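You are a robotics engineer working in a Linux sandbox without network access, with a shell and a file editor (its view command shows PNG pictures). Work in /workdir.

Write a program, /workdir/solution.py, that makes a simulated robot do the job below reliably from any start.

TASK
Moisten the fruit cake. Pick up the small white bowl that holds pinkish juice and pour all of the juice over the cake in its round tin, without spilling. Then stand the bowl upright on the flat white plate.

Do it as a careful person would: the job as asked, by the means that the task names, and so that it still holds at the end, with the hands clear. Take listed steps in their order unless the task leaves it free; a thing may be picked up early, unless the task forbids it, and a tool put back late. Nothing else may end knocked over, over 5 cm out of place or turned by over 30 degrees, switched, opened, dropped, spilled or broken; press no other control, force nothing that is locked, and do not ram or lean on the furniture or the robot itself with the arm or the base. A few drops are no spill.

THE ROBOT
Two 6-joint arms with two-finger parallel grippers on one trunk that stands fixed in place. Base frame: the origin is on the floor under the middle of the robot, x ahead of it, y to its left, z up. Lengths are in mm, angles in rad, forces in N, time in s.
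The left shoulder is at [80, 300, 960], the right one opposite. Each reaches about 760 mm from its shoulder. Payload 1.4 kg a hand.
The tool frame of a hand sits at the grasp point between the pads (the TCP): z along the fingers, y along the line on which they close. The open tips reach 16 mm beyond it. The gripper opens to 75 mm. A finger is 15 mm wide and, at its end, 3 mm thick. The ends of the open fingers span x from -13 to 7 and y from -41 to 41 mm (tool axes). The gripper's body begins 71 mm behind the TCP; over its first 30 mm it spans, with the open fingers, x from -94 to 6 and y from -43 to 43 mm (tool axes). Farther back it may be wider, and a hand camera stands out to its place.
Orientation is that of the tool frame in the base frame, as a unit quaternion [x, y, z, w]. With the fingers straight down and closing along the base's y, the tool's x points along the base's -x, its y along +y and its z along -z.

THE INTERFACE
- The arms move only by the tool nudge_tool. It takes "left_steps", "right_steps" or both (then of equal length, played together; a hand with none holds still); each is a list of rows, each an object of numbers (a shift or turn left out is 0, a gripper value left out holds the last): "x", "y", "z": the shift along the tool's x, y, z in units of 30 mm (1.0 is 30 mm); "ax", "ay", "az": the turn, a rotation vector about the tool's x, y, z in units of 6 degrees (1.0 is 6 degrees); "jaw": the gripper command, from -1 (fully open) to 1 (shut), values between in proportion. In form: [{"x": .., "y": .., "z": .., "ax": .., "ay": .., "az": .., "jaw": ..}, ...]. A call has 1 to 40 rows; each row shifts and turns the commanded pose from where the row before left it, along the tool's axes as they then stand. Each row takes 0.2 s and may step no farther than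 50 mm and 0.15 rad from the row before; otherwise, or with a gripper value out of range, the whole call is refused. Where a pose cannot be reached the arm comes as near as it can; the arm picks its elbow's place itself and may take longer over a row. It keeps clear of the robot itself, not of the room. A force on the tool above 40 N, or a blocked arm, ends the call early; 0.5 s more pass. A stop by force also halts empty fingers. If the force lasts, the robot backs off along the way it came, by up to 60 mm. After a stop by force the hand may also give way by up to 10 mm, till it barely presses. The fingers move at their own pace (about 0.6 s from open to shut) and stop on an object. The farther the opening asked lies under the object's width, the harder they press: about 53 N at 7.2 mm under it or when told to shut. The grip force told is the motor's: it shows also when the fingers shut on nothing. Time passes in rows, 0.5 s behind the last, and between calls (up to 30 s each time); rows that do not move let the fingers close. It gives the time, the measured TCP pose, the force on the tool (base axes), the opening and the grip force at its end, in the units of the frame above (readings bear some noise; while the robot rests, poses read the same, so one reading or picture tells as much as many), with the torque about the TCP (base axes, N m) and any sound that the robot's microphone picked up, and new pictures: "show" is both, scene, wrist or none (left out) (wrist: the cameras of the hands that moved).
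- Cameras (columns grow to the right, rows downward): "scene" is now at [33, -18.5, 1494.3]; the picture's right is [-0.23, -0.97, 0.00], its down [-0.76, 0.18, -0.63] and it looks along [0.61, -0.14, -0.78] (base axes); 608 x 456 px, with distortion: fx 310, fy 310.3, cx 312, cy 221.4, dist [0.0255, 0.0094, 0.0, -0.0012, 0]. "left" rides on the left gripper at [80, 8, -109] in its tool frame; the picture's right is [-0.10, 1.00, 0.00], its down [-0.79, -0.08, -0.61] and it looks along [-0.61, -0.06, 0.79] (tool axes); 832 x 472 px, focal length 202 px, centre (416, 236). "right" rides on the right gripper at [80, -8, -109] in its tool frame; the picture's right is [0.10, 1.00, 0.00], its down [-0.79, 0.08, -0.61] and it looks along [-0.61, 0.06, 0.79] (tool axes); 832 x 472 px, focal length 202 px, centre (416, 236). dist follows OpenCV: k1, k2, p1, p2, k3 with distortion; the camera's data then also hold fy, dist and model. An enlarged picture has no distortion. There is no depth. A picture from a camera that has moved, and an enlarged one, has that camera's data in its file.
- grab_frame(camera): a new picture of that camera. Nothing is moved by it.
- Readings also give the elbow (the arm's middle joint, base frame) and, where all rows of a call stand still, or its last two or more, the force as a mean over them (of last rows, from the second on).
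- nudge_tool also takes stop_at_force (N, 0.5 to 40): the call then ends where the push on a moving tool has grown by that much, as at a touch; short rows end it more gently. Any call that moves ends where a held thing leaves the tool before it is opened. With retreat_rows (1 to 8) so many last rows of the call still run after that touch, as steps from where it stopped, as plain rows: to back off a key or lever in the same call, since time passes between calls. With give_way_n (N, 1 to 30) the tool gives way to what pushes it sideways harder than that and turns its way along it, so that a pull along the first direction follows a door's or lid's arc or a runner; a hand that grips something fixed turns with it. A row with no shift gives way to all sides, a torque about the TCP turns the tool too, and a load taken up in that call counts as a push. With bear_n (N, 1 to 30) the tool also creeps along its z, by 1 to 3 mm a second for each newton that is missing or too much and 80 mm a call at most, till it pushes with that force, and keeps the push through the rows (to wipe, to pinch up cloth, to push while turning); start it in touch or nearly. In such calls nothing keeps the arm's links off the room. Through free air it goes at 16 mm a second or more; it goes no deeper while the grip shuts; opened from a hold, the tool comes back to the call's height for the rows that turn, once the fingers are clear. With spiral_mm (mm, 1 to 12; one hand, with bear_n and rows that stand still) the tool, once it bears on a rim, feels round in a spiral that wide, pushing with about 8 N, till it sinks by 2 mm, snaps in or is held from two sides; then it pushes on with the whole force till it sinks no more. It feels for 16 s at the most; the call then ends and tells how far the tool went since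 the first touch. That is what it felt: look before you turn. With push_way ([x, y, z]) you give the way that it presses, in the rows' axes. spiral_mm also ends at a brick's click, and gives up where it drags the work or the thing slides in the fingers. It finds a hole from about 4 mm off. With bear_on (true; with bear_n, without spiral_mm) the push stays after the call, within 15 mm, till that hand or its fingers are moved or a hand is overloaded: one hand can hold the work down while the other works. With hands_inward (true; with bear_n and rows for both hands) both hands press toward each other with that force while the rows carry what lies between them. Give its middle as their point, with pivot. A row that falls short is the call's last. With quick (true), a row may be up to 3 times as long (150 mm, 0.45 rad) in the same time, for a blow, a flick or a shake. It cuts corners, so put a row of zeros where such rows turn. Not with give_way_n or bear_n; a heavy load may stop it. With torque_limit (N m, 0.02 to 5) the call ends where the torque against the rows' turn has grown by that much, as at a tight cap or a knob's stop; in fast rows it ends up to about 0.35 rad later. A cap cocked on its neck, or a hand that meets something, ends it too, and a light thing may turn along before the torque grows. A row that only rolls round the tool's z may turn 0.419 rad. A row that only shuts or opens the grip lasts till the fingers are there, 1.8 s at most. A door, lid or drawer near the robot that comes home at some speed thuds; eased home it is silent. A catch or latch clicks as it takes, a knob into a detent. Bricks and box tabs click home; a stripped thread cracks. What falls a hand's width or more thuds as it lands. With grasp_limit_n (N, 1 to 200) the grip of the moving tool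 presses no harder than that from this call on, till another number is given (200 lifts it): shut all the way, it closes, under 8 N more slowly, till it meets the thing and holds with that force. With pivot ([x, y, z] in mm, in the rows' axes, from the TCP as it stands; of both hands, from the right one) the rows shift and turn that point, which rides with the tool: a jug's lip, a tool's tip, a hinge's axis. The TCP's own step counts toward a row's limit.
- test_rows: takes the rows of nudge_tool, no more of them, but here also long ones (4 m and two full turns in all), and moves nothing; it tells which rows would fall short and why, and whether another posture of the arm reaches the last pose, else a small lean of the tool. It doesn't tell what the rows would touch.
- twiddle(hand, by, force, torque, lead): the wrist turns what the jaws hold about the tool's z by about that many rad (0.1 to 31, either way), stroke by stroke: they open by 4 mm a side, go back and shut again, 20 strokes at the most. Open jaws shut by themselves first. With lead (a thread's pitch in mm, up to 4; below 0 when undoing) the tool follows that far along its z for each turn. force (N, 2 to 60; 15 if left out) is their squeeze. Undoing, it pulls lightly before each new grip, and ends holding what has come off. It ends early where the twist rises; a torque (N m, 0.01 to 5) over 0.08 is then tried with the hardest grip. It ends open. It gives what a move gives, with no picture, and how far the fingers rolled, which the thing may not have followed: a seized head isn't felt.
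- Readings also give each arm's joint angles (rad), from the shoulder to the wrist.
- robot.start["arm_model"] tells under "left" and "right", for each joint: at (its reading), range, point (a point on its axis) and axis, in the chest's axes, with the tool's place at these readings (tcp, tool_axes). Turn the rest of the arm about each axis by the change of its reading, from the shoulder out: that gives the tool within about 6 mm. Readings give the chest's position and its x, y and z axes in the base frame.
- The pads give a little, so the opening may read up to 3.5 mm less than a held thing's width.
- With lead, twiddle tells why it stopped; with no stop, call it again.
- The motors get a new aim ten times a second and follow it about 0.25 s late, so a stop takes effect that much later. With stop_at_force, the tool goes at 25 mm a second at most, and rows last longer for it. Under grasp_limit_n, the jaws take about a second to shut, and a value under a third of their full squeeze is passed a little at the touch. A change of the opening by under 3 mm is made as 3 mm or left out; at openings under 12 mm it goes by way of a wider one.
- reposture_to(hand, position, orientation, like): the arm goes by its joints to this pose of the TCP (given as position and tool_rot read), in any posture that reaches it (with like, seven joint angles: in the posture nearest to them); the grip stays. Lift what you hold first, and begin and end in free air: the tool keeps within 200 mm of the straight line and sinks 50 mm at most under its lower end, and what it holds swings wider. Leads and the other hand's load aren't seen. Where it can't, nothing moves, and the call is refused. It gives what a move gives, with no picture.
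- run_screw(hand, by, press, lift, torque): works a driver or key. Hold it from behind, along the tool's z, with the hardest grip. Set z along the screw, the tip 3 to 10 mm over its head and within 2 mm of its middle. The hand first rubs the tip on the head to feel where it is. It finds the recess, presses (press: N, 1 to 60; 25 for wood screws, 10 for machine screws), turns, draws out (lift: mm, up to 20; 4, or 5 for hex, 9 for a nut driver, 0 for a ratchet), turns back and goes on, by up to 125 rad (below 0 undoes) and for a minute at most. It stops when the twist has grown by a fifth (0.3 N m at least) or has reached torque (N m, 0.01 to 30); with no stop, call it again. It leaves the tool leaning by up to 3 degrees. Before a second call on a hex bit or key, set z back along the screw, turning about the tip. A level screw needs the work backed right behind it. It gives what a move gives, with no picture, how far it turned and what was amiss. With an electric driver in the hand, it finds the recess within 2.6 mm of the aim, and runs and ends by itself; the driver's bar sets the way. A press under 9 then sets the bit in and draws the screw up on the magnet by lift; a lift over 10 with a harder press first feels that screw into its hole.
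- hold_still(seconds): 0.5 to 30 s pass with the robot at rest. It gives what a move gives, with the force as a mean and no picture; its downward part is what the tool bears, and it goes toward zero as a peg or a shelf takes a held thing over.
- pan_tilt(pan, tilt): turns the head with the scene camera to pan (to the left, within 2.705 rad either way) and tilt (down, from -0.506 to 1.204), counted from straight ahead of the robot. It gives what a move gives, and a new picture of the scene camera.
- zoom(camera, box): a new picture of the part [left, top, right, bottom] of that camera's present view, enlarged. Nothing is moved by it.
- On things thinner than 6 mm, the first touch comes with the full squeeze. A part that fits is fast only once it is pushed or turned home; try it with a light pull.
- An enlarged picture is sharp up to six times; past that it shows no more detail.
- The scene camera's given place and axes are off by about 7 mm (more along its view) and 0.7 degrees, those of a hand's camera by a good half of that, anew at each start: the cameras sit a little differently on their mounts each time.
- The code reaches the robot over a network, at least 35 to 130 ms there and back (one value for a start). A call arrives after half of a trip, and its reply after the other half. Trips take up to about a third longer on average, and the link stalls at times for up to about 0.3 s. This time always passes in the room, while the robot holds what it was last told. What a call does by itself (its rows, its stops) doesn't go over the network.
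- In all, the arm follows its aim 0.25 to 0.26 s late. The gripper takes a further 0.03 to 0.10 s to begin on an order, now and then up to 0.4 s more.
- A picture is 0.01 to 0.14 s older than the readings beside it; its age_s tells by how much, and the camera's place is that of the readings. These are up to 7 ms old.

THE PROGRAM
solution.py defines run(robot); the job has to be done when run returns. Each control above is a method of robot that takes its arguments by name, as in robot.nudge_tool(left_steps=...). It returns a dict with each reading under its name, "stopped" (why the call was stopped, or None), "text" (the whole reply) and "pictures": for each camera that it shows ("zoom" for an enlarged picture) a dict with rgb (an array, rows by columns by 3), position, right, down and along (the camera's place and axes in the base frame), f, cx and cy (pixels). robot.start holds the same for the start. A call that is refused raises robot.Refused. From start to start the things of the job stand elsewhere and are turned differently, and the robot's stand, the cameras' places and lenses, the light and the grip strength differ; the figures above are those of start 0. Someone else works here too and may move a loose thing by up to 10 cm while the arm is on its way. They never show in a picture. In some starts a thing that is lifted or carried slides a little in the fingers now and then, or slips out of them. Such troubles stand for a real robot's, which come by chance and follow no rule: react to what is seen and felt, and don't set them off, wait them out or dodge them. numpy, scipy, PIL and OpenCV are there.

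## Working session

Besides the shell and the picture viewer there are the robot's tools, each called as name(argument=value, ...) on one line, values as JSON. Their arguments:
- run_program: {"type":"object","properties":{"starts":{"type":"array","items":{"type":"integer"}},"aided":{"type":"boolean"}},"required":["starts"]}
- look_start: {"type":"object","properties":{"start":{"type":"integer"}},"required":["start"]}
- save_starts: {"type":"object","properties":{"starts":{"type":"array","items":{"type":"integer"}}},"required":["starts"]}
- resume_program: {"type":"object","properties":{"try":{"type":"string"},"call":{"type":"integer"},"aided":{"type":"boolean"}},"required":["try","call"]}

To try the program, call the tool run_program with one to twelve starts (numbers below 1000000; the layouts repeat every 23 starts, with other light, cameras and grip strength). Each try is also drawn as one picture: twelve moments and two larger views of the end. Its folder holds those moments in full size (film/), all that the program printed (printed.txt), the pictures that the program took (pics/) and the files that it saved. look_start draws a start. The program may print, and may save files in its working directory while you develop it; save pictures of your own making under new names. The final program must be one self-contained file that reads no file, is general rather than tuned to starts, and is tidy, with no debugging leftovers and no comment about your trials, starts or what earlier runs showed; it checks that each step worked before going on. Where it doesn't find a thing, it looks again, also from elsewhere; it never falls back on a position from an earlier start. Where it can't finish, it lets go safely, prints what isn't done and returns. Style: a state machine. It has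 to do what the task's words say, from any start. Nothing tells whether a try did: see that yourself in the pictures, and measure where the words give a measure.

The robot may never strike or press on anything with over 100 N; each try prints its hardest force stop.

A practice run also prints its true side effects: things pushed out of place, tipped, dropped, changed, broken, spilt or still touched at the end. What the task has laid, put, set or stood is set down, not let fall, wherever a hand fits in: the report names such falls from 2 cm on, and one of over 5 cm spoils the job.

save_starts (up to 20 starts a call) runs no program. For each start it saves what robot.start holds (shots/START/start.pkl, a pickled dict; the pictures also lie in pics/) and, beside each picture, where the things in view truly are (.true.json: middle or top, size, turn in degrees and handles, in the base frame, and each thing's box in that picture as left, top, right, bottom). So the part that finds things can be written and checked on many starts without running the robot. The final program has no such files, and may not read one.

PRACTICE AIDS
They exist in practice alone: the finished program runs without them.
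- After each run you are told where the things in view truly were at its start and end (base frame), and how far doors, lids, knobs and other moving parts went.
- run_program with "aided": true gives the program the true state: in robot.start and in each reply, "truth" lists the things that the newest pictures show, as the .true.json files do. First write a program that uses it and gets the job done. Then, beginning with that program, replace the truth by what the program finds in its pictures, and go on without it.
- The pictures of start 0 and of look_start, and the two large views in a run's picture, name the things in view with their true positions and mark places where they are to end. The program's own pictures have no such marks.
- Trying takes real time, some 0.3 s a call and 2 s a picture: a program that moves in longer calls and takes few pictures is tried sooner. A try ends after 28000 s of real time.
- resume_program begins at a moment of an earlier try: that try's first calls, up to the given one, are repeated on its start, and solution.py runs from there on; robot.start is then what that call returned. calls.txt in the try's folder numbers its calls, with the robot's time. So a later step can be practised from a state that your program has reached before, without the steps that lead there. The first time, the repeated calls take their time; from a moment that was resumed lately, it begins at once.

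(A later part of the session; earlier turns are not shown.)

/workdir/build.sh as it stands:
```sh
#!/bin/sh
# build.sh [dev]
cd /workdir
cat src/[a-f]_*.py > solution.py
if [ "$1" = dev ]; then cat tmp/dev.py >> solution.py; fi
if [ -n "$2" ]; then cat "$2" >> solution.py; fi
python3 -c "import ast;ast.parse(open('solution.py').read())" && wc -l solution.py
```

View /workdir/tmp/ends.png

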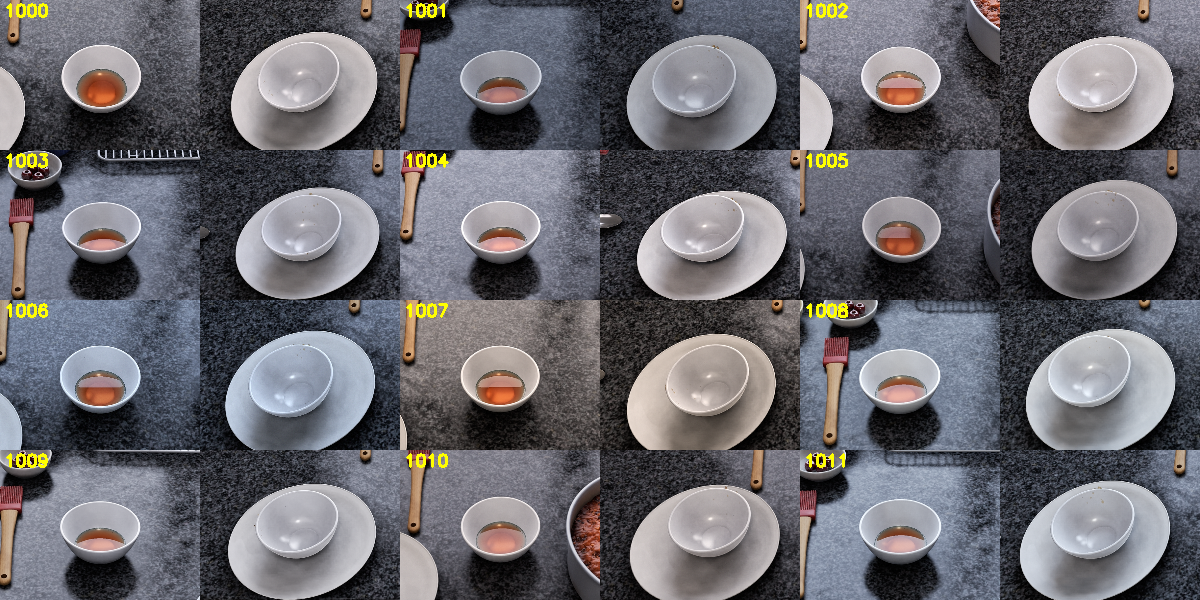

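```bash
cd /workdir && python3 - <<'E'
import cv2,numpy as np
d='runs/028_start1008/pics/'
ims=[cv2.resize(cv2.imread(d+n+'_right.png'),(624,354)) for n in ['088','090','092','099','103','105']]
for im,n in zip(ims,['088','090','092','099','103','105']): cv2.putText(im,n,(4,18),0,0.6,(0,255,255),2)
cv2.imwrite('tmp/o.png',np.vstack([np.hstack(ims[i:i+2]) for i in (0,2,4)]))
E
cat runs/028_start1008/pics/088_right.json; echo; cat tmp/rings.py; cat tmp/dev.py
```

```text
{"position": [269.0, 13.2, 1072.1], "right": [-0.8248, 0.2173, -0.5219], "down": [-0.5309, 0.0193, 0.8471], "along": [0.1942, 0.976, 0.0994], "f": 202.5, "cx": 416.0, "cy": 236.0, "age_s": 0.042}
exec(open('/workdir/tmp/common.py').read())
ims=[]
for a in sys.argv[1:]:
    run,n=a.split(':');vs,pics=views(run)
    for v in vs:
        if v['kind'] in('ring','still') and v['n']==int(n):
            w=V(v['pic'],v['correction'])
            P=w.project(v['middle']+circle(v['radius'],120)@righting(v['normal']))
            c=P.mean(0);h=max(np.ptp(P[:,0])*.75,np.ptp(P[:,1])*1.0,70)
            box=[int(x) for x in np.r_[np.maximum(c-[h,.75*h],0),np.minimum(c+[h,.75*h],w.size)]]
            im=draw(w,[P,w.project(v['guess']+circle(v['radius'],40))],box,k=600/(box[2]-box[0]))
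            cv2.putText(im,a,(5,20),0,.6,(255,255,0),2); ims.append(im); print(a,'camera',w.position,'dist',norm(w.position-v['middle']).round(),v['middle'])
save(ims,min(3,len(ims)))


# ======================================================= development logging only
import time as _time, functools as _ft, pickle as _pk
import builtins as _b
_log = open('log.txt', 'w')
def print(*a):
    _b.print(*a, file=_log, flush=True)
    if str(a[0]).startswith(('Trouble', 'Not done', 'Done')): _b.print(*a)
np.set_printoptions(precision=1, suppress=True, linewidth=220)
_S = {'n': 0, 'pics': 0, 'job': None, 'true': {}, 'views': []}
def _deg(T): return np.degrees(rotation_vector(T))
class _Proxy:
    def __init__(s, r): s._r = r; s.start = r.start; s.Refused = r.Refused; s._truth(r.start)
    def _truth(s, r):
        for t in r.get('truth', []) or []:
            p = np.array(t.get('centre', t.get('top')), float); old = _S['true'].get(t['name'])
            if t['name'] == 'small bowl':
                j = _S['job']; o = ''
                if j and j.held is not None: o = f"| est {carried(j.bowl, np.array([[0,0,-23.]]))[0]} tilt {np.degrees(tilt_of(j.bowl[:3,2])):.0f}"
                if old is None or norm(old - p) > .5 or o: print('        TRUE bowl', p, 'tilt', t.get('tilt'), o)
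            elif old is None:
                if t['name'] in ('cake tin', 'side plate'): print('        TRUE', t['name'], p)
            elif norm(old - p) > 2 and t['name'] in ('cake tin', 'side plate'): print('        TRUE MOVED', t['name'], old, '->', p)
            _S['true'][t['name']] = p
    def __getattr__(s, name):
        def call(**kw):
            r = getattr(s._r, name)(**kw); _S['n'] += 1; _S['last'] = r; _S['pics'] += len(r.get('pictures') or {})
            if 'time' in r:
                _S.setdefault('raw', []).append(dict(n=_S['n'], **{k: v for k, v in r.items() if k not in ('pictures', 'text')})); _pk.dump(_S['raw'], open('raw.pkl', 'wb'))
            if name != 'nudge_tool': print(f"    #{_S['n']} {name} {kw if name != 'reposture_to' else (np.array(kw['position']), np.array(r[kw['hand'] + '_position']), r['stopped'])} t={r.get('time')}")
            if name != 'nudge_tool': s._truth(r)
            return r
        return call
_send = Arm.send
def _logsend(self, commands, opening=None, **o):
    c0 = joints_for(self.origin, commands[-2] if len(commands) > 1 else self.command)[0]
    try: return _send(self, commands, opening, **o)
    finally:
        r = _S['last']; q = joints_for(self.origin, commands[-1])[0]; m, spare = joints_for(self.origin, self.reading)
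        print(f"    #{_S['n']} {self.name[0]} {len(commands):2d}r t={r['time']} at {self.tool[:3,3]} cmderr {(self.reading - commands[-1])[:3,3]} dq {np.degrees(m - q)} bias {np.degrees(self.bias)} spare {spare:.0f} w {self.opening} F {norm(r[self.name+'_ft_force']):.0f}", r['stopped'] or '', r.get('sound', ''))
        self.robot._truth(r)
        extra = [k for k in r if k not in self.robot.start and 'stop' not in k and 'joints allow' not in k and 'mean force' not in k]
        if extra: print('       extra', {k: r[k] for k in extra})
Arm.send = _logsend
def _wrap(name, fmt):
    f = globals()[name]
    def g(*a, **k):
        t = _time.process_time(); r = f(*a, **k)
        print(f"      {name}: {fmt(r, *a)} ({_time.process_time() - t:.1f}s)"); return r
    globals()[name] = g
def _keep(kind, view, **d):
    _S['views'].append(dict(kind=kind, n=_S['n'], camera=view.camera, correction=view.correction, pos=carried(inv(view.correction), view.position[None])[0], along=view.axes[2] @ view.correction[:3,:3], f=view.focal[0], k=_S['pics'], **d))
    _pk.dump(_S['views'], open('views.pkl', 'wb')); return ''
_wrap('seek_ring', lambda r, v, m, rim, *a: f"R{rim.radius:.0f} {r.middle} off {r.middle - m} tilt {np.degrees(r.normal[:2])} sup {r.support:.2f}" + _keep('ring', v, middle=r.middle, normal=r.normal, radius=rim.radius, guess=m, args=a, clear=np.packbits(v.clear > .5)))
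_wrap('mount_error', lambda r, v, T, o: f"{r}" + _keep('mount', v, tool=T, opening=o, found=r))
_wrap('find_plate', lambda r, *a: r)
_wrap('juice_share', lambda r, v, ring: f"{r:.3f} wall {white_wall(v, ring):.2f}")
def _still(r, v, m, n, rim, least):
    g = fit_ring(v, m, rim, (5.0, 0.015), max(4.0, 5.0 * v.scale(m)), n)
    return f"{r} R{rim.radius:.0f} off {g.middle - m} flat {v.at_height(g.middle, m[2]) - m} sup {g.support:.2f}" + _keep('still', v, middle=g.middle, normal=g.normal, radius=rim.radius, guess=m, clear=np.packbits(v.clear > .5))
_wrap('still_there', _still)
_wrap('seek_tilted_rings', lambda rs, v, *a: [f"{r.middle} n {np.degrees(r.normal[:2])} sup {r.support:.2f}" for r in rs])
_wrap('best_plan', lambda p, *a: p and f"{p.arm.name} finger {p.finger} lean {np.degrees(p.lean):.0f} tip {np.degrees(p.tip):.0f} yaw {np.degrees(p.yaw):.0f} pours {p.pours} cost {p.cost:.2f}")
_wrap('best_showing', lambda b, *a: None if b is None else f"{b[:3,3]} tilt {np.degrees(tilt_of(b[:3,2])):.0f}")
_learn = Arm.learn_from
def _loglearn(self, ring, height):
    r = _learn(self, ring, height); print('      twist', np.degrees(self.twist), self.offset, 'middle', r, '' if r is not None else 'REJECTED'); return r
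Arm.learn_from = _loglearn
def _state(name):
    f = getattr(Job, name)
    @_ft.wraps(f)
    def g(self):
        print('==', name); return f(self)
    setattr(Job, name, g)
for _n in 'survey approach aim take lift carry_to_cake seek_tin pour inspect carry_to_plate carry_to_counter set_down let_go recover give_up'.split(): _state(_n)
def run(robot):
    j = _S['job'] = Job(_Proxy(robot)); j.run()
```

View /workdir/tmp/o.png

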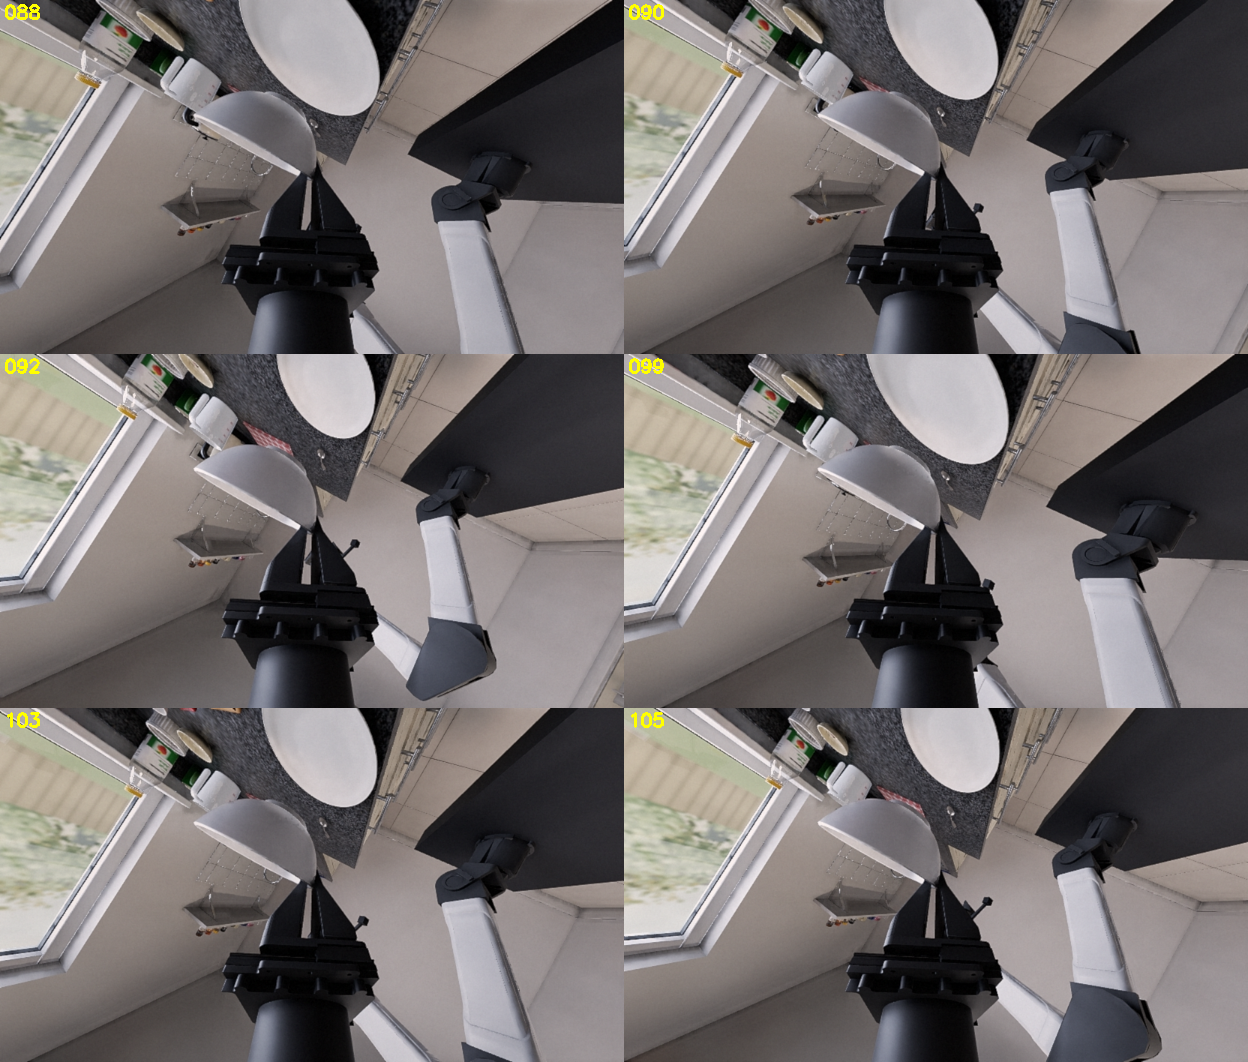

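```bash
cd /workdir && cp solution.py solution_clean_v1.py && rm -rf src_v6 && cp -r src src_v6 && ./build.sh dev && cat tmp/common.py && cat tmp/lg.sh
```

```text
1444 solution.py
import json,time,pickle,sys,glob,os
exec(''.join(open(n).read() for n in sorted(glob.glob('/workdir/src/[a-f]_*.py'))))
np.set_printoptions(precision=1,suppress=True,linewidth=200)
def load(path):
    p=json.load(open(path.replace('.png','.json')));p['rgb']=cv2.imread(path)[...,::-1].copy();return p
def V(p,c=np.eye(4)): return View(load(p) if isinstance(p,str) else p,'x',c)
def truth(i): return {t['name']:np.array(t.get('centre',t.get('top'))) for t in json.load(open(f'/workdir/shots/{i}/pics/000_scene.true.json'))['things']}
def start(i): return pickle.load(open(f'/workdir/shots/{i}/start.pkl','rb'))
def tool_of(p,side=-1):
    A=np.array([p[k] for k in('right','down','along')]).T
    s=-side
    c=np.array([[0.10*s,1.00,0.0],[-0.79,0.08*s,-0.61],[-0.61,0.06*s,0.79]]).T
    u,_,vt=np.linalg.svd(c);c=u@vt
    R=A@c.T
    return pose(np.array(p['position'])-R@[80,8*side,-109],R)
def draw(v,pts,box=None,k=3,gamma=.7,col=((0,255,0),(255,0,0),(0,255,255),(255,0,255))):
    x0,y0,x1,y1=box or (0,0,*map(int,v.size))
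    im=cv2.resize((255*(np.clip(v.rgb,0,255)/255)**gamma)[y0:y1,x0:x1].astype(np.uint8),None,fx=k,fy=k,interpolation=cv2.INTER_CUBIC)
    for P,c in zip(pts,col):
        for p in np.clip(P,-1e4,1e4): cv2.circle(im,(int(round((p[0]-x0+.5)*k-.5)),int(round((p[1]-y0+.5)*k-.5))),1,c,-1)
    return im
def save(ims,cols,name='/workdir/tmp/o.png'):
    h=max(i.shape[0] for i in ims);w=max(i.shape[1] for i in ims);o=np.zeros((h*((len(ims)+cols-1)//cols),w*cols,3),np.uint8)
    for k,i in enumerate(ims): o[h*(k//cols):h*(k//cols)+i.shape[0],w*(k%cols):w*(k%cols)+i.shape[1]]=i
    cv2.imwrite(name,o[...,::-1])
class FakeRobot:
    def __init__(s,i): s.start=start(i)
def views(run):
    """records of views.pkl with .view attached (matched to pics in order)"""
    d=f'/workdir/runs/{run}'
    vs=pickle.load(open(d+'/views.pkl','rb'))
    pics=[p for p in sorted(glob.glob(d+'/pics/*.png')) if not os.path.basename(p).startswith('000')]
    js=[json.load(open(p.replace('.png','.json'))) for p in pics]
    for v in vs:
        if 'pos' in v:
            k=int(np.argmin([norm(np.array(j['position'])-v['pos'])+abs(j['f']-v['f'])+norm(np.array(j['along'])-v['along'])*100+(1e-6*abs(i-v['k'])) for i,j in enumerate(js)]))
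            v['pic']=pics[k]
    return vs,pics
#!/bin/sh
# lg.sh run [from] [to] : compact log
f=/workdir/runs/$1/log.txt; [ -f $f ] || f=/workdir/runs/$1/printed.txt
python3 - "$f" "${2:-0}" "${3:-9999}" <<'P'
import sys,re
n=0;out=[]
for l in open(sys.argv[1]):
    m=re.match(r'\s+#(\d+)',l)
    if m: n=int(m.group(1))
    if not int(sys.argv[2])<=n<=int(sys.argv[3]): continue
    l=re.sub(r' dq \[.*?\] bias \[.*?\]','',l.rstrip()); l=re.sub(r' cmderr \[.*?\]','',l); l=re.sub(r' \(\d+\.\ds\)','',l)
    l=re.sub(r'\s+',' ',l).replace('[ ','[').replace('. ',' ').replace('.]',']').replace('TRUE bowl','T')
    if l.startswith(' T [') and out: out[-1]+=' ||'+l
    else: out.append(l)
print('\n'.join(out))
P
```

run_program(starts=[1008,1007,1010], aided=true)

```text
start 1008: the program ran to its end; ended at 359 s after 154 calls; force stops 0; side effects: none; picture: runs/029_start1008/film.png
truly, at the start (base frame, mm): small bowl middle [637.0, 58.0, 925.0], turned 6.0 degrees; cake tin middle [594.0, -201.0, 937.0], turned -118.0 degrees; plate top [398.0, 183.0, 906.0], turned 152.0 degrees; side plate middle [398.0, 183.0, 910.0], turned 152.0 degrees; teaspoon middle [430.0, 449.0, 906.0], turned -90.0 degrees; top drawer middle [532.0, 450.0, 779.0], slid to 0.0 (shut 0.0, open 475.0); pastry brush middle [662.0, 155.0, 906.0], turned 4.0 degrees; fruit cake middle [595.0, -201.0, 930.0]
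truly, at the end (base frame, mm): small bowl middle [409.0, 191.0, 931.0], turned 46.0 degrees; cake tin middle [594.0, -201.0, 937.0], turned -118.0 degrees; plate top [398.0, 183.0, 906.0], turned 152.0 degrees; teaspoon middle [430.0, 449.0, 906.0], turned -90.0 degrees
truly, parts that move: top drawer slides from 0 (shut) to 475 (open) mm: 0 at the start, 0 to 0 on the way, 0 at the end
Trouble in lift: stopped in row 7 (right hand): the held thing left the tool; the commanded pose is now the measured one
Trouble in lift: stopped in row 7 (right hand): the held thing left the tool; the commanded pose is now the measured one
Done: the juice is on the cake and the bowl stands on the plate.

start 1007: the program ran to its end; ended at 125 s after 53 calls; force stops 0; side effects: none; picture: runs/029_start1007/film.png
truly, at the start (base frame, mm): small bowl middle [493.0, 9.0, 925.0], turned -95.0 degrees; cake tin middle [396.0, -273.0, 937.0], turned 87.0 degrees; plate top [396.0, 228.0, 906.0], turned 98.0 degrees; side plate middle [396.0, 228.0, 910.0], turned 98.0 degrees; teaspoon middle [430.0, 450.0, 906.0], turned -90.0 degrees; fruit cake middle [393.0, -274.0, 930.0]; top drawer middle [532.0, 450.0, 779.0], slid to 0.0 (shut 0.0, open 475.0); pastry brush middle [662.0, 155.0, 906.0], turned 4.0 degrees
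truly, at the end (base frame, mm): small bowl middle [409.0, 240.0, 931.0], turned -72.0 degrees; cake tin middle [396.0, -273.0, 937.0], turned 87.0 degrees; teaspoon middle [430.0, 450.0, 906.0], turned -90.0 degrees; fruit cake middle [393.0, -274.0, 930.0]; side plate middle [396.0, 228.0, 910.0], turned 98.0 degrees; top drawer middle [532.0, 450.0, 779.0], slid to 0.0 (shut 0.0, open 475.0)
truly, parts that move: top drawer slides from 0 (shut) to 475 (open) mm: 0 at the start, 0 to 0 on the way, 0 at the end; second drawer slides from 0 (shut) to 475 (open) mm: 0 at the start, 0 to 0 on the way, 0 at the end
Done: the juice is on the cake and the bowl stands on the plate.

start 1010: the program ran to its end; ended at 192 s after 84 calls; force stops 0; side effects: none; picture: runs/029_start1010/film.png
truly, at the start (base frame, mm): small bowl middle [530.0, 20.0, 925.0], turned -90.0 degrees; cake tin middle [497.0, -186.0, 937.0], turned -82.0 degrees; plate top [450.0, 200.0, 906.0], turned -90.0 degrees; side plate middle [450.0, 200.0, 910.0], turned -90.0 degrees; teaspoon middle [430.0, 449.0, 906.0], turned -90.0 degrees; top drawer middle [532.0, 450.0, 779.0], slid to 0.0 (shut 0.0, open 475.0); fruit cake middle [498.0, -186.0, 930.0]; pastry brush middle [662.0, 155.0, 906.0], turned 4.0 degrees
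truly, at the end (base frame, mm): small bowl middle [450.0, 197.0, 931.0], turned -61.0 degrees; cake tin middle [497.0, -186.0, 937.0], turned -82.0 degrees; plate top [450.0, 200.0, 906.0], turned -90.0 degrees; teaspoon middle [430.0, 449.0, 906.0], turned -90.0 degrees
truly, parts that move: top drawer slides from 0 (shut) to 475 (open) mm: 0 at the start, 0 to 0 on the way, 0 at the end; second drawer slides from 0 (shut) to 475 (open) mm: 0 at the start, 0 to 0 on the way, 0 at the end
Done: the juice is on the cake and the bowl stands on the plate.
```

```bash
cd /workdir && sh tmp/lg.sh 029_start1008 | cut -c1-200
```

```text
 T [637 58 925] tilt 0
 TRUE cake tin [594 -201 937]
 TRUE side plate [398 183 910]
== survey
 #1 l 6r t=1.8 at [320.6 297.6 1052.4] spare 92 w 74.9 F 2
 #2 l 14r t=5.1 at [267.5 561.4 1160.4] spare 186 w 74.9 F 5
 #3 l 1r t=5.8 at [267.3 561.3 1160.5] spare 186 w 74.9 F 3
 mount_error: [-6.9 0.7 7.1]
 #4 r 4r t=7.3 at [256.7 -473.8 1054.8] spare 100 w 74.9 F 5
 #5 r 14r t=10.6 at [269.6 -562.5 1160.4] spare 186 w 74.9 F 4
 #6 r 1r t=11.4 at [269.6 -562.5 1160.4] spare 186 w 74.9 F 3
 mount_error: [-1.6 2 -2.3]
 #7 pan_tilt {'pan': 0.0, 'tilt': 0.85} t=12.5
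 seek_ring: R118 [598.1 -204.1 975 ] off [-21.9 7.9 0 ] tilt [0 0.2] sup 1.00
 find_plate: [400.5 185.4 920 ]
 #8 zoom {'camera': 'scene', 'box': [252, 161, 336, 224]} t=None
 seek_ring: R52 [637.9 56.4 952.6] off [2.7 -0.8 -3.3] tilt [0.2 -0.1] sup 1.00
 juice_share: 0.315 wall 1.00
== approach
 best_plan: right finger -1 lean 54 tip 0 yaw 145 pours True cost 0.62
 #9 r 22r t=20.8 at [515.3 29 1044.2] spare 22 w 44.1 F 15
 #10 r 1r t=21.5 at [515.1 29.2 1044.5] spare 22 w 44.1 F 6
 seek_ring: R52 [638.6 78.3 988.4] off [-4.9 21.4 40.9] tilt [-5.6 -4.3] sup 1.00
 twist [-0.1 7.1 0 ] [0 0 -25.5] middle [632.3 73.6 947.5]
 best_plan: right finger -1 lean 54 tip 0 yaw 145 pours True cost 0.60
== aim
 #11 r 15r t=26.5 at [576.7 61.3 1025.6] spare 49 w 44.1 F 2
 #12 r 4r t=27.9 at [576.2 61.4 1014.1] spare 52 w 44.1 F 11
 #13 r 1r t=28.6 at [576.1 61.6 1014.2] spare 52 w 44.1 F 5
 seek_ring: R52 [639.3 52 956.1] off [-4.2 -5 8.6] tilt [1 -0.1] sup 1.00
 twist [-0.8 6.3 0 ] [11.2 -16.6 -35.3] middle [640.4 52 947.5]
 best_plan: right finger -1 lean 54 tip 0 yaw 145 pours True cost 0.60
== take
 #14 r 12r t=32.2 at [602.9 81 931.3] spare 50 w 44.1 F 7
 #15 r 2r t=33.1 at [607 84.7 935.9] spare 47 w 44.1 F 14
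 #16 r 2r t=34.1 at [606.4 84 934 ] spare 48 w 44.1 F 5
 #17 r 6r t=38.2 at [605.8 84.3 932.8] spare 48 w 7.2 F 3 || T [637 59 925] tilt 2
 #18 r 6r t=40.0 at [605.8 84.3 932.7] spare 48 w 6.8 F 3
== lift
 #19 r 17r t=44.0 at [606.4 85.1 965.2] spare 37 w 6.8 F 8 || T [637 60 955] tilt 2 | est [644.4 58.5 954.2] tilt 1
 #21 reposture_to (array([588.1, 93.4, 1098.7]), array([589.7, 94.8, 1082.2]), None) t=47.1 || T [627 81 925] tilt 0 | est [639.7 54.5 1023.5] tilt 3
 #21 r 10r t=47.1 at [604.1 83.1 1046.9] spare 21 w 0.0 F 13 || T [627 81 925] tilt 0 | est [642.8 57.2 1037 ] tilt 5
Trouble in lift: stopped in row 7 (right hand): the held thing left the tool; the commanded pose is now the measured one
== recover
== let_go
 #22 r 6r t=49.0 at [603.9 83 1048.4] spare 21 w 43.7 F 6
 #23 r 15r t=52.6 at [584.4 66.4 1141.3] spare 5 w 43.7 F 7
== survey
 #24 r 24r t=57.9 at [284.1 -573.7 1124.9] spare 186 w 74.5 F 1
 #25 pan_tilt {'pan': 0.0, 'tilt': 0.85} t=59.0
 seek_ring: R118 [598.1 -204.1 975.1] off [-21.9 7.9 0.1] tilt [0 0.2] sup 1.00
 find_plate: [400.5 185.4 920 ]
 #26 zoom {'camera': 'scene', 'box': [252, 160, 336, 223]} t=None
 seek_ring: R52 [629.1 80.1 951.2] off [-12.3 24.4 -2.3] tilt [-0 -0] sup 1.00
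 juice_share: 0.319 wall 1.00
== approach
 best_plan: right finger -1 lean 54 tip 0 yaw 145 pours True cost 0.60
 #27 r 23r t=67.3 at [515.8 40.9 1045.2] spare 23 w 43.7 F 8
 #28 r 1r t=68.0 at [515.8 41 1045.3] spare 23 w 43.7 F 9
 seek_ring: R52 [635.6 84.1 943 ] off [2.5 3.5 -4.5] tilt [-0.8 -0.1] sup 0.99
 twist [-0.3 7 0 ] [14.4 -11.7 -29.1] middle [634.2 83.9 947.5]
 best_plan: right finger -1 lean 54 tip 0 yaw 145 pours True cost 0.60
== aim
 #29 r 14r t=72.6 at [564.3 85.4 1024.2] spare 44 w 43.7 F 5
 #30 r 4r t=74.0 at [565.5 85.1 1012 ] spare 46 w 43.7 F 8
 #31 r 1r t=74.7 at [565.5 85 1012.1] spare 46 w 43.7 F 7
 seek_ring: R52 [631.1 77.6 953.2] off [-2 -3 5.7] tilt [0.7 -0 ] sup 1.00
 twist [-0.8 6.4 0 ] [13.4 -15 -35.6] middle [631.8 77.6 947.5]
 best_plan: right finger -1 lean 54 tip 0 yaw 145 pours True cost 0.60
== take
 #32 r 12r t=78.4 at [592.5 105.5 930.5] spare 44 w 43.7 F 11
 #33 r 4r t=79.7 at [595.2 107.6 936.4] spare 42 w 43.7 F 4
 #34 r 6r t=83.8 at [595.6 107 935.7] spare 42 w 6.5 F 8 || T [628 81 925] tilt 1
 #35 r 6r t=85.6 at [595.7 107 935.7] spare 42 w 6.5 F 7
== lift
 #36 r 17r t=89.6 at [596 107 969.4] spare 33 w 4.2 F 8 || T [635 80 946] tilt 6 | est [634.4 80.7 958.9] tilt 1
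 #37 r 9r t=91.9 at [574 94.1 1049.1] spare 19 w 4.2 F 4 || T [615 66 1027] tilt 8 | est [615.9 65.3 1027.6] tilt 1
 #38 r 2r t=92.8 at [571.4 93.4 1055.8] spare 17 w 4.2 F 12 || T [612 66 1034] tilt 8 | est [613.3 64.1 1034.9] tilt 0
== carry_to_counter
== set_down
 #39 r 14r t=96.2 at [496.4 63.5 1060.5] spare 78 w 4.2 F 6 || T [541 38 1041] tilt 8 | est [540.4 37.6 1039.6] tilt 0
 #40 r 8r t=98.4 at [495.6 64.3 1007.9] spare 112 w 3.8 F 4 || T [541 38 986] tilt 8 | est [539.9 38.7 987.3] tilt 1
 #41 r 6r t=100.1 at [495.3 65.2 1005 ] spare 113 w 3.8 F 1 || T [541 39 984] tilt 8 | est [539.9 39.8 984.6] tilt 1
 #42 r 4r t=101.5 at [494.6 65 1000.7] spare 116 w 3.8 F 4 || T [541 39 980] tilt 8 | est [539.2 39.7 980.2] tilt 1
 #43 r 2r t=102.4 at [495.8 64.6 993.2] spare 116 w 3.8 F 8 || T [541 39 973] tilt 8 | est [540.1 39 972.4] tilt 0
 #44 r 7r t=104.4 at [494.8 66.4 965.2] spare 129 w 3.4 F 2 || T [541 40 943] tilt 7 | est [539.7 40.5 942.4] tilt 0
 #45 r 4r t=105.7 at [494.7 66.4 960.4] spare 132 w 3.4 F 3 || T [541 40 939] tilt 7 | est [540.4 40.3 935.7] tilt 0
 #46 r 2r t=106.7 at [494.6 67.1 956.2] spare 134 w 3.4 F 3 || T [541 40 934] tilt 7 | est [540.3 41 931.5] tilt 0
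 #47 r 2r t=107.6 at [494.3 66.7 951.9] spare 136 w 3.4 F 3 || T [541 40 929] tilt 7 | est [540 40.5 927.3] tilt 0
 #48 r 2r t=108.6 at [494.7 67.4 949.8] spare 137 w 3.4 F 2 || T [541 41 928] tilt 7 | est [540.4 41.3 925.2] tilt 0
 #49 r 2r t=109.5 at [495.3 67.5 948.5] spare 138 w 3.4 F 3 || T [542 41 927] tilt 7 | est [541.2 41.6 924.1] tilt 0
 #50 r 2r t=110.5 at [496 68.8 948.3] spare 139 w 3.4 F 2 || T [544 43 927] tilt 7 | est [542.1 43 924 ] tilt 1
== let_go
 #51 r 6r t=112.6 at [497.6 69.6 951 ] spare 139 w 43.3 F 2 || T [545 40 925] tilt 0
 #52 r 12r t=115.6 at [487.9 59.8 1017.3] spare 122 w 43.3 F 2
== survey
 #53 r 7r t=117.5 at [473.9 46.4 1049.5] spare 115 w 43.3 F 3
 #54 r 22r t=122.5 at [285.9 -575.5 1129.3] spare 185 w 74.9 F 3
 #55 pan_tilt {'pan': 0.0, 'tilt': 0.85} t=123.5
 seek_ring: R118 [598.3 -204.1 974.9] off [-21.7 7.9 -0.1] tilt [-0 0.2] sup 1.00
 find_plate: [400.5 185.4 920 ]
 #56 zoom {'camera': 'scene', 'box': [252, 181, 343, 249]} t=None
 seek_ring: R52 [545.2 38.3 952.5] off [3.4 -4.5 -1 ] tilt [0 0] sup 1.00
 juice_share: 0.357 wall 1.00
== approach
 best_plan: right finger -1 lean 54 tip 0 yaw 150 pours True cost 0.60
 #57 r 22r t=132.2 at [457.5 26.6 1044.6] spare 66 w 44.1 F 3
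 #58 r 1r t=132.9 at [457.2 26.9 1044.4] spare 66 w 44.1 F 3
 seek_ring: R52 [551.6 43 942.4] off [1.8 4.3 -5.1] tilt [-0.4 0.3] sup 0.98
 twist [-0.3 6.5 0 ] [14.6 -12 -30 ] middle [550.9 43.5 947.5]
 best_plan: right finger -1 lean 54 tip 0 yaw 150 pours True cost 0.60
== aim
 #59 r 14r t=137.6 at [483.3 37.1 1022.9] spare 121 w 44.1 F 4
 #60 r 4r t=139.0 at [482.6 37.7 1013.3] spare 125 w 44.1 F 3
 #61 r 1r t=139.7 at [482.6 37.7 1013.3] spare 125 w 44.1 F 4
 seek_ring: R52 [549.2 35.9 951.2] off [-0.6 -2.8 3.7] tilt [0.2 -0.1] sup 0.97
 twist [-0.6 6.4 0 ] [13.5 -16.9 -33.9] middle [549.4 35.7 947.5]
 best_plan: right finger -1 lean 54 tip 0 yaw 150 pours True cost 0.60
== take
 #62 r 12r t=143.4 at [506.9 61.9 933.7] spare 132 w 44.1 F 2
 #63 r 2r t=144.4 at [507.9 60.6 932.4] spare 132 w 44.1 F 5
 #64 r 2r t=145.4 at [509.1 60.8 932.1] spare 131 w 44.1 F 6
 #65 r 2r t=146.3 at [510.3 62.2 935.6] spare 130 w 44.1 F 3
 #66 r 6r t=150.5 at [510.7 62.8 936.1] spare 130 w 6.8 F 2 || T [547 42 925] tilt 0
 #67 r 6r t=152.2 at [510 62.4 935.3] spare 130 w 5.3 F 2 || T [547 42 926] tilt 3
== lift
 #68 r 16r t=156.0 at [510.1 62.2 961.9] spare 119 w 5.3 F 6 || T [547 42 950] tilt 2 | est [550.4 38.8 951.4] tilt 0
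 #69 r 9r t=158.3 at [511.6 62.8 1041.3] spare 78 w 5.3 F 5 || T [549 44 1029] tilt 2 | est [552 39.6 1030.7] tilt 0
== carry_to_cake
 #70 r 22r t=163.3 at [597.5 -100.2 1059.6] spare 30 w 4.2 F 2 || T [603 -143 1043] tilt 5 | est [598.5 -146.3 1047.1] tilt 3
 #71 r 12r t=166.2 at [599.4 -102.9 1059 ] spare 21 w 4.2 F 10 || T [605 -151 1048] tilt 6 | est [599.5 -152.6 1042.3] tilt 1
 #72 r 4r t=167.7 at [598.5 -104.5 1049.7] spare 22 w 4.2 F 5 || T [603 -152 1039] tilt 5 | est [598 -154.4 1033.4] tilt 1
== carry_to_counter
== set_down
 #73 r 22r t=172.6 at [500.6 62.7 1036.8] spare 77 w 4.2 F 4 || T [546 43 1016] tilt 3 | est [542.5 36 1019.8] tilt 3
 #74 r 6r t=174.4 at [497.1 64.2 1046.7] spare 80 w 4.2 F 9 || T [542 49 1024] tilt 3 | est [539.9 39.2 1029.4] tilt 1
 #75 r 8r t=176.5 at [496.1 63.6 996.7] spare 112 w 4.2 F 5 || T [541 49 975] tilt 4 | est [539 38.8 979.6] tilt 0
 #76 r 4r t=177.9 at [495.6 64.1 992.5] spare 116 w 4.2 F 4 || T [541 49 971] tilt 4 | est [538.7 39.4 975.5] tilt 0
 #77 r 7r t=179.8 at [494.6 63.5 969.1] spare 131 w 4.2 F 2 || T [541 48 949] tilt 5 | est [537.8 38.9 952.2] tilt 1
 #78 r 4r t=181.2 at [495.5 64.1 960 ] spare 131 w 4.2 F 5 || T [541 48 940] tilt 4 | est [538.5 39.3 943 ] tilt 0
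 #79 r 4r t=182.6 at [496.8 65 956.1] spare 132 w 4.2 F 1 || T [543 50 936] tilt 4 | est [539.8 40.3 939.1] tilt 0
 #80 r 2r t=183.5 at [496.4 65.1 952.3] spare 133 w 4.2 F 1 || T [542 49 932] tilt 4 | est [539.4 40.4 935.2] tilt 0
 #81 r 2r t=184.4 at [496.4 65.3 948.2] spare 134 w 4.2 F 1 || T [542 49 928] tilt 4 | est [539.4 40.5 931.2] tilt 0
 #82 r 2r t=185.4 at [497.1 65.8 946.2] spare 136 w 4.2 F 2 || T [543 50 926] tilt 4 | est [540.2 41.2 929.2] tilt 1
 #83 r 2r t=186.4 at [498 66.5 946.2] spare 137 w 4.2 F 2 || T [545 51 926] tilt 5 | est [541.2 42 929.3] tilt 1
 #84 r 2r t=187.3 at [498.7 67.4 945.8] spare 138 w 4.2 F 3 || T [546 52 927] tilt 6 | est [542 42.9 929.2] tilt 2
== let_go
 #85 r 6r t=189.3 at [500.1 68.3 948.8] spare 138 w 44.1 F 2 || T [548 53 925] tilt 0
 #86 r 12r t=192.2 at [489.5 58.2 1018.4] spare 123 w 44.1 F 2
== survey
 #87 r 7r t=194.2 at [476 45.8 1047 ] spare 116 w 44.1 F 3
 #88 r 22r t=199.1 at [284.1 -576.1 1127.7] spare 186 w 74.9 F 2
 #89 pan_tilt {'pan': 0.0, 'tilt': 0.85} t=200.2
 seek_ring: R118 [597.8 -204 975.3] off [-22.2 8 0.3] tilt [0.1 0.2] sup 1.00
 find_plate: [400.5 185.4 920 ]
 #90 zoom {'camera': 'scene', 'box': [252, 181, 343, 249]} t=None
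 seek_ring: R52 [548.2 51.9 952.2] off [6.8 9.4 -1.3] tilt [-0 0] sup 1.00
 juice_share: 0.358 wall 1.00
== approach
 best_plan: right finger -1 lean 54 tip 0 yaw 150 pours True cost 0.60
 #91 r 22r t=208.5 at [457.8 40 1042.1] spare 58 w 44.1 F 12
 #92 r 1r t=209.3 at [457.9 40 1042.3] spare 59 w 44.1 F 6
 seek_ring: R52 [553 55.8 943.5] off [0.4 3.4 -4 ] tilt [-0.2 -0.1] sup 1.00
 twist [-0.5 6.6 0 ] [13.8 -13.9 -29.6] middle [552.7 55.6 947.5]
 best_plan: right finger -1 lean 54 tip 0 yaw 150 pours True cost 0.60
== aim
 #93 r 14r t=214.0 at [483.5 51.7 1022.9] spare 115 w 44.1 F 2
 #94 r 4r t=215.3 at [485.7 50.1 1013 ] spare 116 w 44.1 F 3
 #95 r 1r t=216.1 at [485.7 50 1013.1] spare 116 w 44.1 F 2
 seek_ring: R52 [552.7 48.4 951.9] off [0.1 -4 4.4] tilt [0.4 -0.1] sup 0.98
 twist [-0.9 6.4 0 ] [13.8 -17.1 -34.5] middle [553.2 48.4 947.5]
 best_plan: right finger -1 lean 54 tip 0 yaw 150 pours True cost 0.60
== take
 #96 r 12r t=219.8 at [511.3 74 931.7] spare 121 w 44.1 F 3
 #97 r 2r t=220.7 at [511.6 74.3 932.5] spare 121 w 44.1 F 5
 #98 r 2r t=221.7 at [512.5 75.2 934.8] spare 120 w 44.1 F 4
 #99 r 6r t=225.8 at [512.9 76.3 935 ] spare 119 w 6.8 F 1 || T [549 53 925] tilt 1
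 #100 r 6r t=227.6 at [512.7 76.3 934.9] spare 119 w 6.5 F 2
== lift
 #101 r 16r t=231.3 at [512.3 75.8 962.1] spare 109 w 6.5 F 5 || T [548 54 950] tilt 1 | est [552.5 52.6 951.2] tilt 0
 #103 reposture_to (array([504.2, 92.4, 1113.6]), array([505 , 92.9, 1096.2]), None) t=234.4 || T [529 80 925] tilt 0 | est [555.8 56.6 1040.9] tilt 3
 #103 r 9r t=234.4 at [518.3 79.8 1061.7] spare 71 w 0.0 F 6 || T [529 80 925] tilt 0 | est [559.1 57.2 1051.7] tilt 5
Trouble in lift: stopped in row 7 (right hand): the held thing left the tool; the commanded pose is now the measured one
== recover
== let_go
 #104 r 6r t=236.4 at [517.7 80.5 1065 ] spare 71 w 44.5 F 3
 #105 r 13r t=239.6 at [504 66.9 1154 ] spare 42 w 44.5 F 9
== survey
 #106 r 23r t=244.7 at [283.5 -575.3 1129.2] spare 185 w 74.9 F 3
 #107 pan_tilt {'pan': 0.0, 'tilt': 0.85} t=245.7
 seek_ring: R118 [598 -204.1 975.2] off [-22 7.9 0.2] tilt [0 0.1] sup 1.00
 find_plate: [400.5 185.3 920 ]
 #108 zoom {'camera': 'scene', 'box': [248, 177, 338, 244]} t=None
 seek_ring: R52 [560.7 41.8 953.9] off [2.9 -13.8 0.4] tilt [3.8 -0.5] sup 0.31
 juice_share: 0.018 wall 1.00
 #109 zoom {'camera': 'scene', 'box': [238, 184, 330, 253]} t=None
 seek_ring: R52 [529.5 78.9 952.1] off [4.2 -0.6 -4.4] tilt [-0 -0] sup 1.00
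 juice_share: 0.348 wall 1.00
== approach
 best_plan: right finger 1 lean 50 tip 0 yaw 285 pours True cost 0.64
 #110 r 21r t=254.8 at [500.6 -10.7 1044.1] spare 59 w 44.1 F 5
 #111 r 1r t=255.5 at [500.6 -10.7 1044.1] spare 59 w 44.1 F 5
 seek_ring: R52 [541.4 74.8 939.8] off [7.8 -4.8 -7.7] tilt [-0.7 1.7] sup 0.98
 twist [0.9 6 0 ] [13.3 -13.1 -28.9] middle [540.3 77.8 947.5]
 best_plan: right finger 1 lean 50 tip 0 yaw 285 pours True cost 0.64
== aim
 #112 r 11r t=259.7 at [514.7 12.9 1023.9] spare 96 w 44.1 F 2
 #113 r 4r t=261.1 at [516.6 13.8 1015.2] spare 97 w 44.1 F 2
 #114 r 1r t=261.8 at [516.6 13.9 1015.2] spare 97 w 44.1 F 2
 seek_ring: R52 [531.6 81.5 951.6] off [-2.1 1.9 4.1] tilt [0.2 -0.5] sup 0.98
 twist [0.4 6.1 0 ] [6.6 -11.3 -32.5] middle [531.8 81 947.5]
 best_plan: right finger 1 lean 50 tip 0 yaw 285 pours True cost 0.64
== take
 #115 r 12r t=265.7 at [545.7 33.3 936.6] spare 104 w 44.1 F 2
 #116 r 6r t=269.8 at [545.6 34.9 935.5] spare 103 w 6.1 F 2 || T [531 80 925] tilt 1
 #117 r 6r t=271.6 at [545.7 34.8 935.5] spare 103 w 5.3 F 3
== lift
 #118 r 17r t=275.5 at [547.6 34.3 963.6] spare 91 w 5.3 F 5 || T [533 80 950] tilt 1 | est [535.9 79.4 952.5] tilt 1
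 #119 r 9r t=277.9 at [546.2 32 1053.6] spare 51 w 3.0 F 11 || T [537 90 1023] tilt 2 | est [534.8 77.2 1042.7] tilt 2
 #120 r 4r t=279.2 at [545.6 32.7 1055 ] spare 48 w 3.0 F 1 || T [536 90 1024] tilt 2 | est [533.9 77.8 1043.9] tilt 1
 #121 r 4r t=280.6 at [545 33.9 1048.3] spare 50 w 3.0 F 2 || T [535 91 1018] tilt 3 | est [533.1 78.9 1037.3] tilt 0
== carry_to_cake
 #122 r 25r t=286.2 at [605 -308.3 1051.4] spare 71 w 3.0 F 4 || T [607 -232 1033] tilt 6 | est [605 -255.6 1026.2] tilt 1
 #123 r 4r t=287.6 at [597.7 -308.2 1057.1] spare 74 w 3.0 F 11 || T [600 -232 1039] tilt 7 | est [597.8 -255.4 1032.1] tilt 0
 #124 r 1r t=288.3 at [597.5 -308.3 1056.4] spare 75 w 3.0 F 6 || T [600 -232 1038] tilt 7 | est [597.6 -255.5 1031.4] tilt 0
 still_there: True R118 off [4.8 1.2 0.8] flat [6 2.2 0 ] sup 0.48
== pour
 #125 r 2r t=289.6 at [597.2 -308.2 1055.9] spare 75 w 3.0 F 8 || T [600 -232 1037] tilt 6 | est [597.2 -255.4 1030.9] tilt 0
 #126 r 32r t=296.6 at [613.4 -260.8 1095.9] spare 43 w 2.7 F 5 || T [615 -237 1036] tilt 49 | est [609.3 -248.5 1039 ] tilt 52
 #127 r 32r t=303.5 at [589.7 -186.5 1108.5] spare 130 w 2.7 F 7 || T [631 -203 1059] tilt 95 | est [606.8 -214.3 1060.1] tilt 99
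 #128 hold_still {'seconds': 2.5} t=306.5 || T [631 -203 1059] tilt 95 | est [606.8 -214.3 1060.1] tilt 99
 #129 r 26r t=312.3 at [597 -309.1 1059.1] spare 74 w 2.3 F 11 || T [605 -233 1036] tilt 3 | est [597 -255.5 1032.3] tilt 0
== inspect
 #130 pan_tilt {'pan': 0.0, 'tilt': 0.85} t=313.3 || T [605 -233 1036] tilt 3 | est [597 -254.8 1029.2] tilt 1
 best_showing: [597.1 -254.4 1064.2] tilt 25
 #131 r 11r t=316.2 at [589.4 -307.4 1077 ] spare 148 w 2.3 F 6 || T [616 -240 1045] tilt 23 | est [602 -258.8 1040.6] tilt 24
 #132 zoom {'camera': 'scene', 'box': [356, 137, 453, 210]} t=None || T [616 -240 1045] tilt 23 | est [602 -258.8 1040.6] tilt 24
 seek_ring: R52 [611 -241.7 1069.8] off [17.5 12.9 8.2] tilt [-21.1 7.5] sup 0.88
 seek_ring: R52 [610.7 -241.6 1070 ] off [17.3 13 8.4] tilt [-21 7.6] sup 0.91
 seek_ring: R52 [610.8 -241.6 1070 ] off [17.3 13 8.4] tilt [-21.1 7.5] sup 0.87
 seek_ring: R52 [611 -241.8 1069.8] off [17.6 12.9 8.2] tilt [-21.2 7.5] sup 0.86
 seek_ring: R52 [610.8 -241.6 1070 ] off [17.3 13 8.4] tilt [-21.1 7.5] sup 0.86
 juice_share: 0.004 wall 1.00
== carry_to_plate
 #133 r 21r t=324.3 at [369.7 75.5 1055.1] spare 128 w 2.3 F 6 || T [355 132 1023] tilt 3 | est [346 124.7 1025.8] tilt 1
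 #134 r 4r t=325.6 at [369.9 76.7 1063.3] spare 124 w 2.3 F 5 || T [356 134 1031] tilt 3 | est [346.8 126.3 1034.2] tilt 0
 #135 r 1r t=326.4 at [369.9 76.8 1063.4] spare 124 w 2.3 F 5 || T [356 134 1032] tilt 3 | est [346.8 126.4 1034.3] tilt 0
 seek_ring: R98 [402.2 185.9 924.3] off [1.6 0.6 4.3] tilt [-0.1 -0.8] sup 1.00
 twist [-0 6.8 0 ] [8.4 -12.7 -35.1] middle [401.8 184 920 ]
== set_down
 #136 r 7r t=328.9 at [417.1 124.9 1074.3] spare 74 w 2.3 F 8 || T [403 185 1045] tilt 4 | est [394.6 175 1045.5] tilt 1
 #137 r 6r t=330.7 at [418 127 1068.5] spare 72 w 2.3 F 1 || T [403 186 1039] tilt 3 | est [395 176.8 1039.6] tilt 0
 #138 r 7r t=332.6 at [419.1 129 1016.8] spare 100 w 2.3 F 2 || T [404 187 987] tilt 3 | est [396 178.6 987.7] tilt 0
 #139 r 4r t=334.0 at [419.4 128.3 1010 ] spare 103 w 2.3 F 1 || T [404 187 981] tilt 3 | est [396.3 177.9 980.8] tilt 0
 #140 r 1r t=334.7 at [419.4 128.3 1009.9] spare 104 w 2.3 F 1 || T [404 186 981] tilt 3 | est [396.3 177.9 980.7] tilt 0
 still_there: True R98 off [0.3 1.2 -0.1] flat [0.2 1.2 0 ] sup 0.96
 #141 r 7r t=336.9 at [420 127.3 980 ] spare 120 w 2.3 F 2 || T [405 185 951] tilt 3 | est [397.1 177 950.8] tilt 0
 #142 r 4r t=338.2 at [420 127.9 972.6] spare 123 w 2.3 F 2 || T [405 185 943] tilt 3 | est [397.1 177.6 943.4] tilt 0
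 #143 r 2r t=339.2 at [419.9 127.6 969.5] spare 125 w 2.3 F 1 || T [405 185 940] tilt 3 | est [397 177.3 940.3] tilt 0
 #144 r 2r t=340.1 at [419.4 127.1 965.8] spare 127 w 2.3 F 1 || T [405 184 936] tilt 3 | est [396.5 176.9 936.8] tilt 0
 #145 r 2r t=341.1 at [420.4 128.2 961.4] spare 129 w 2.3 F 3 || T [406 185 932] tilt 3 | est [397.5 178 932.3] tilt 0
 #146 r 2r t=342.1 at [421.1 128.9 961.1] spare 129 w 2.3 F 2 || T [407 186 932] tilt 3 | est [398.4 178.9 932.2] tilt 1
 #147 r 2r t=343.2 at [421.9 129.9 960.7] spare 131 w 2.3 F 2 || T [408 188 932] tilt 4 | est [399.3 180.1 932.1] tilt 1
 #148 r 2r t=344.1 at [422.4 130.6 960.2] spare 132 w 2.3 F 3 || T [409 189 932] tilt 4 | est [399.8 181 931.9] tilt 2
== let_go
 #149 r 6r t=346.1 at [422.9 131.3 960 ] spare 133 w 44.1 F 2 || T [409 191 931] tilt 0
 #150 r 12r t=349.0 at [412.6 119.7 1025.7] spare 118 w 44.1 F 3
== survey
 #151 r 6r t=350.8 at [401.5 106.5 1049.5] spare 113 w 44.1 F 2
 #152 r 24r t=356.1 at [278.3 -576.5 1127.5] spare 187 w 74.9 F 3
 #153 pan_tilt {'pan': 0.0, 'tilt': 0.85} t=357.2
 seek_ring: R118 [598.1 -204.1 975.1] off [-21.9 7.9 0.1] tilt [0 0.2] sup 1.00
 find_plate: [400.5 185.3 920 ]
 #154 zoom {'camera': 'scene', 'box': [189, 217, 293, 295]} t=None
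 seek_ring: R52 [410.5 191.3 956.5] off [11.1 10.9 3 ] tilt [0.2 -0.5] sup 1.00
 juice_share: 0.000 wall 1.00
Done: the juice is on the cake and the bowl stands on the plate.
```

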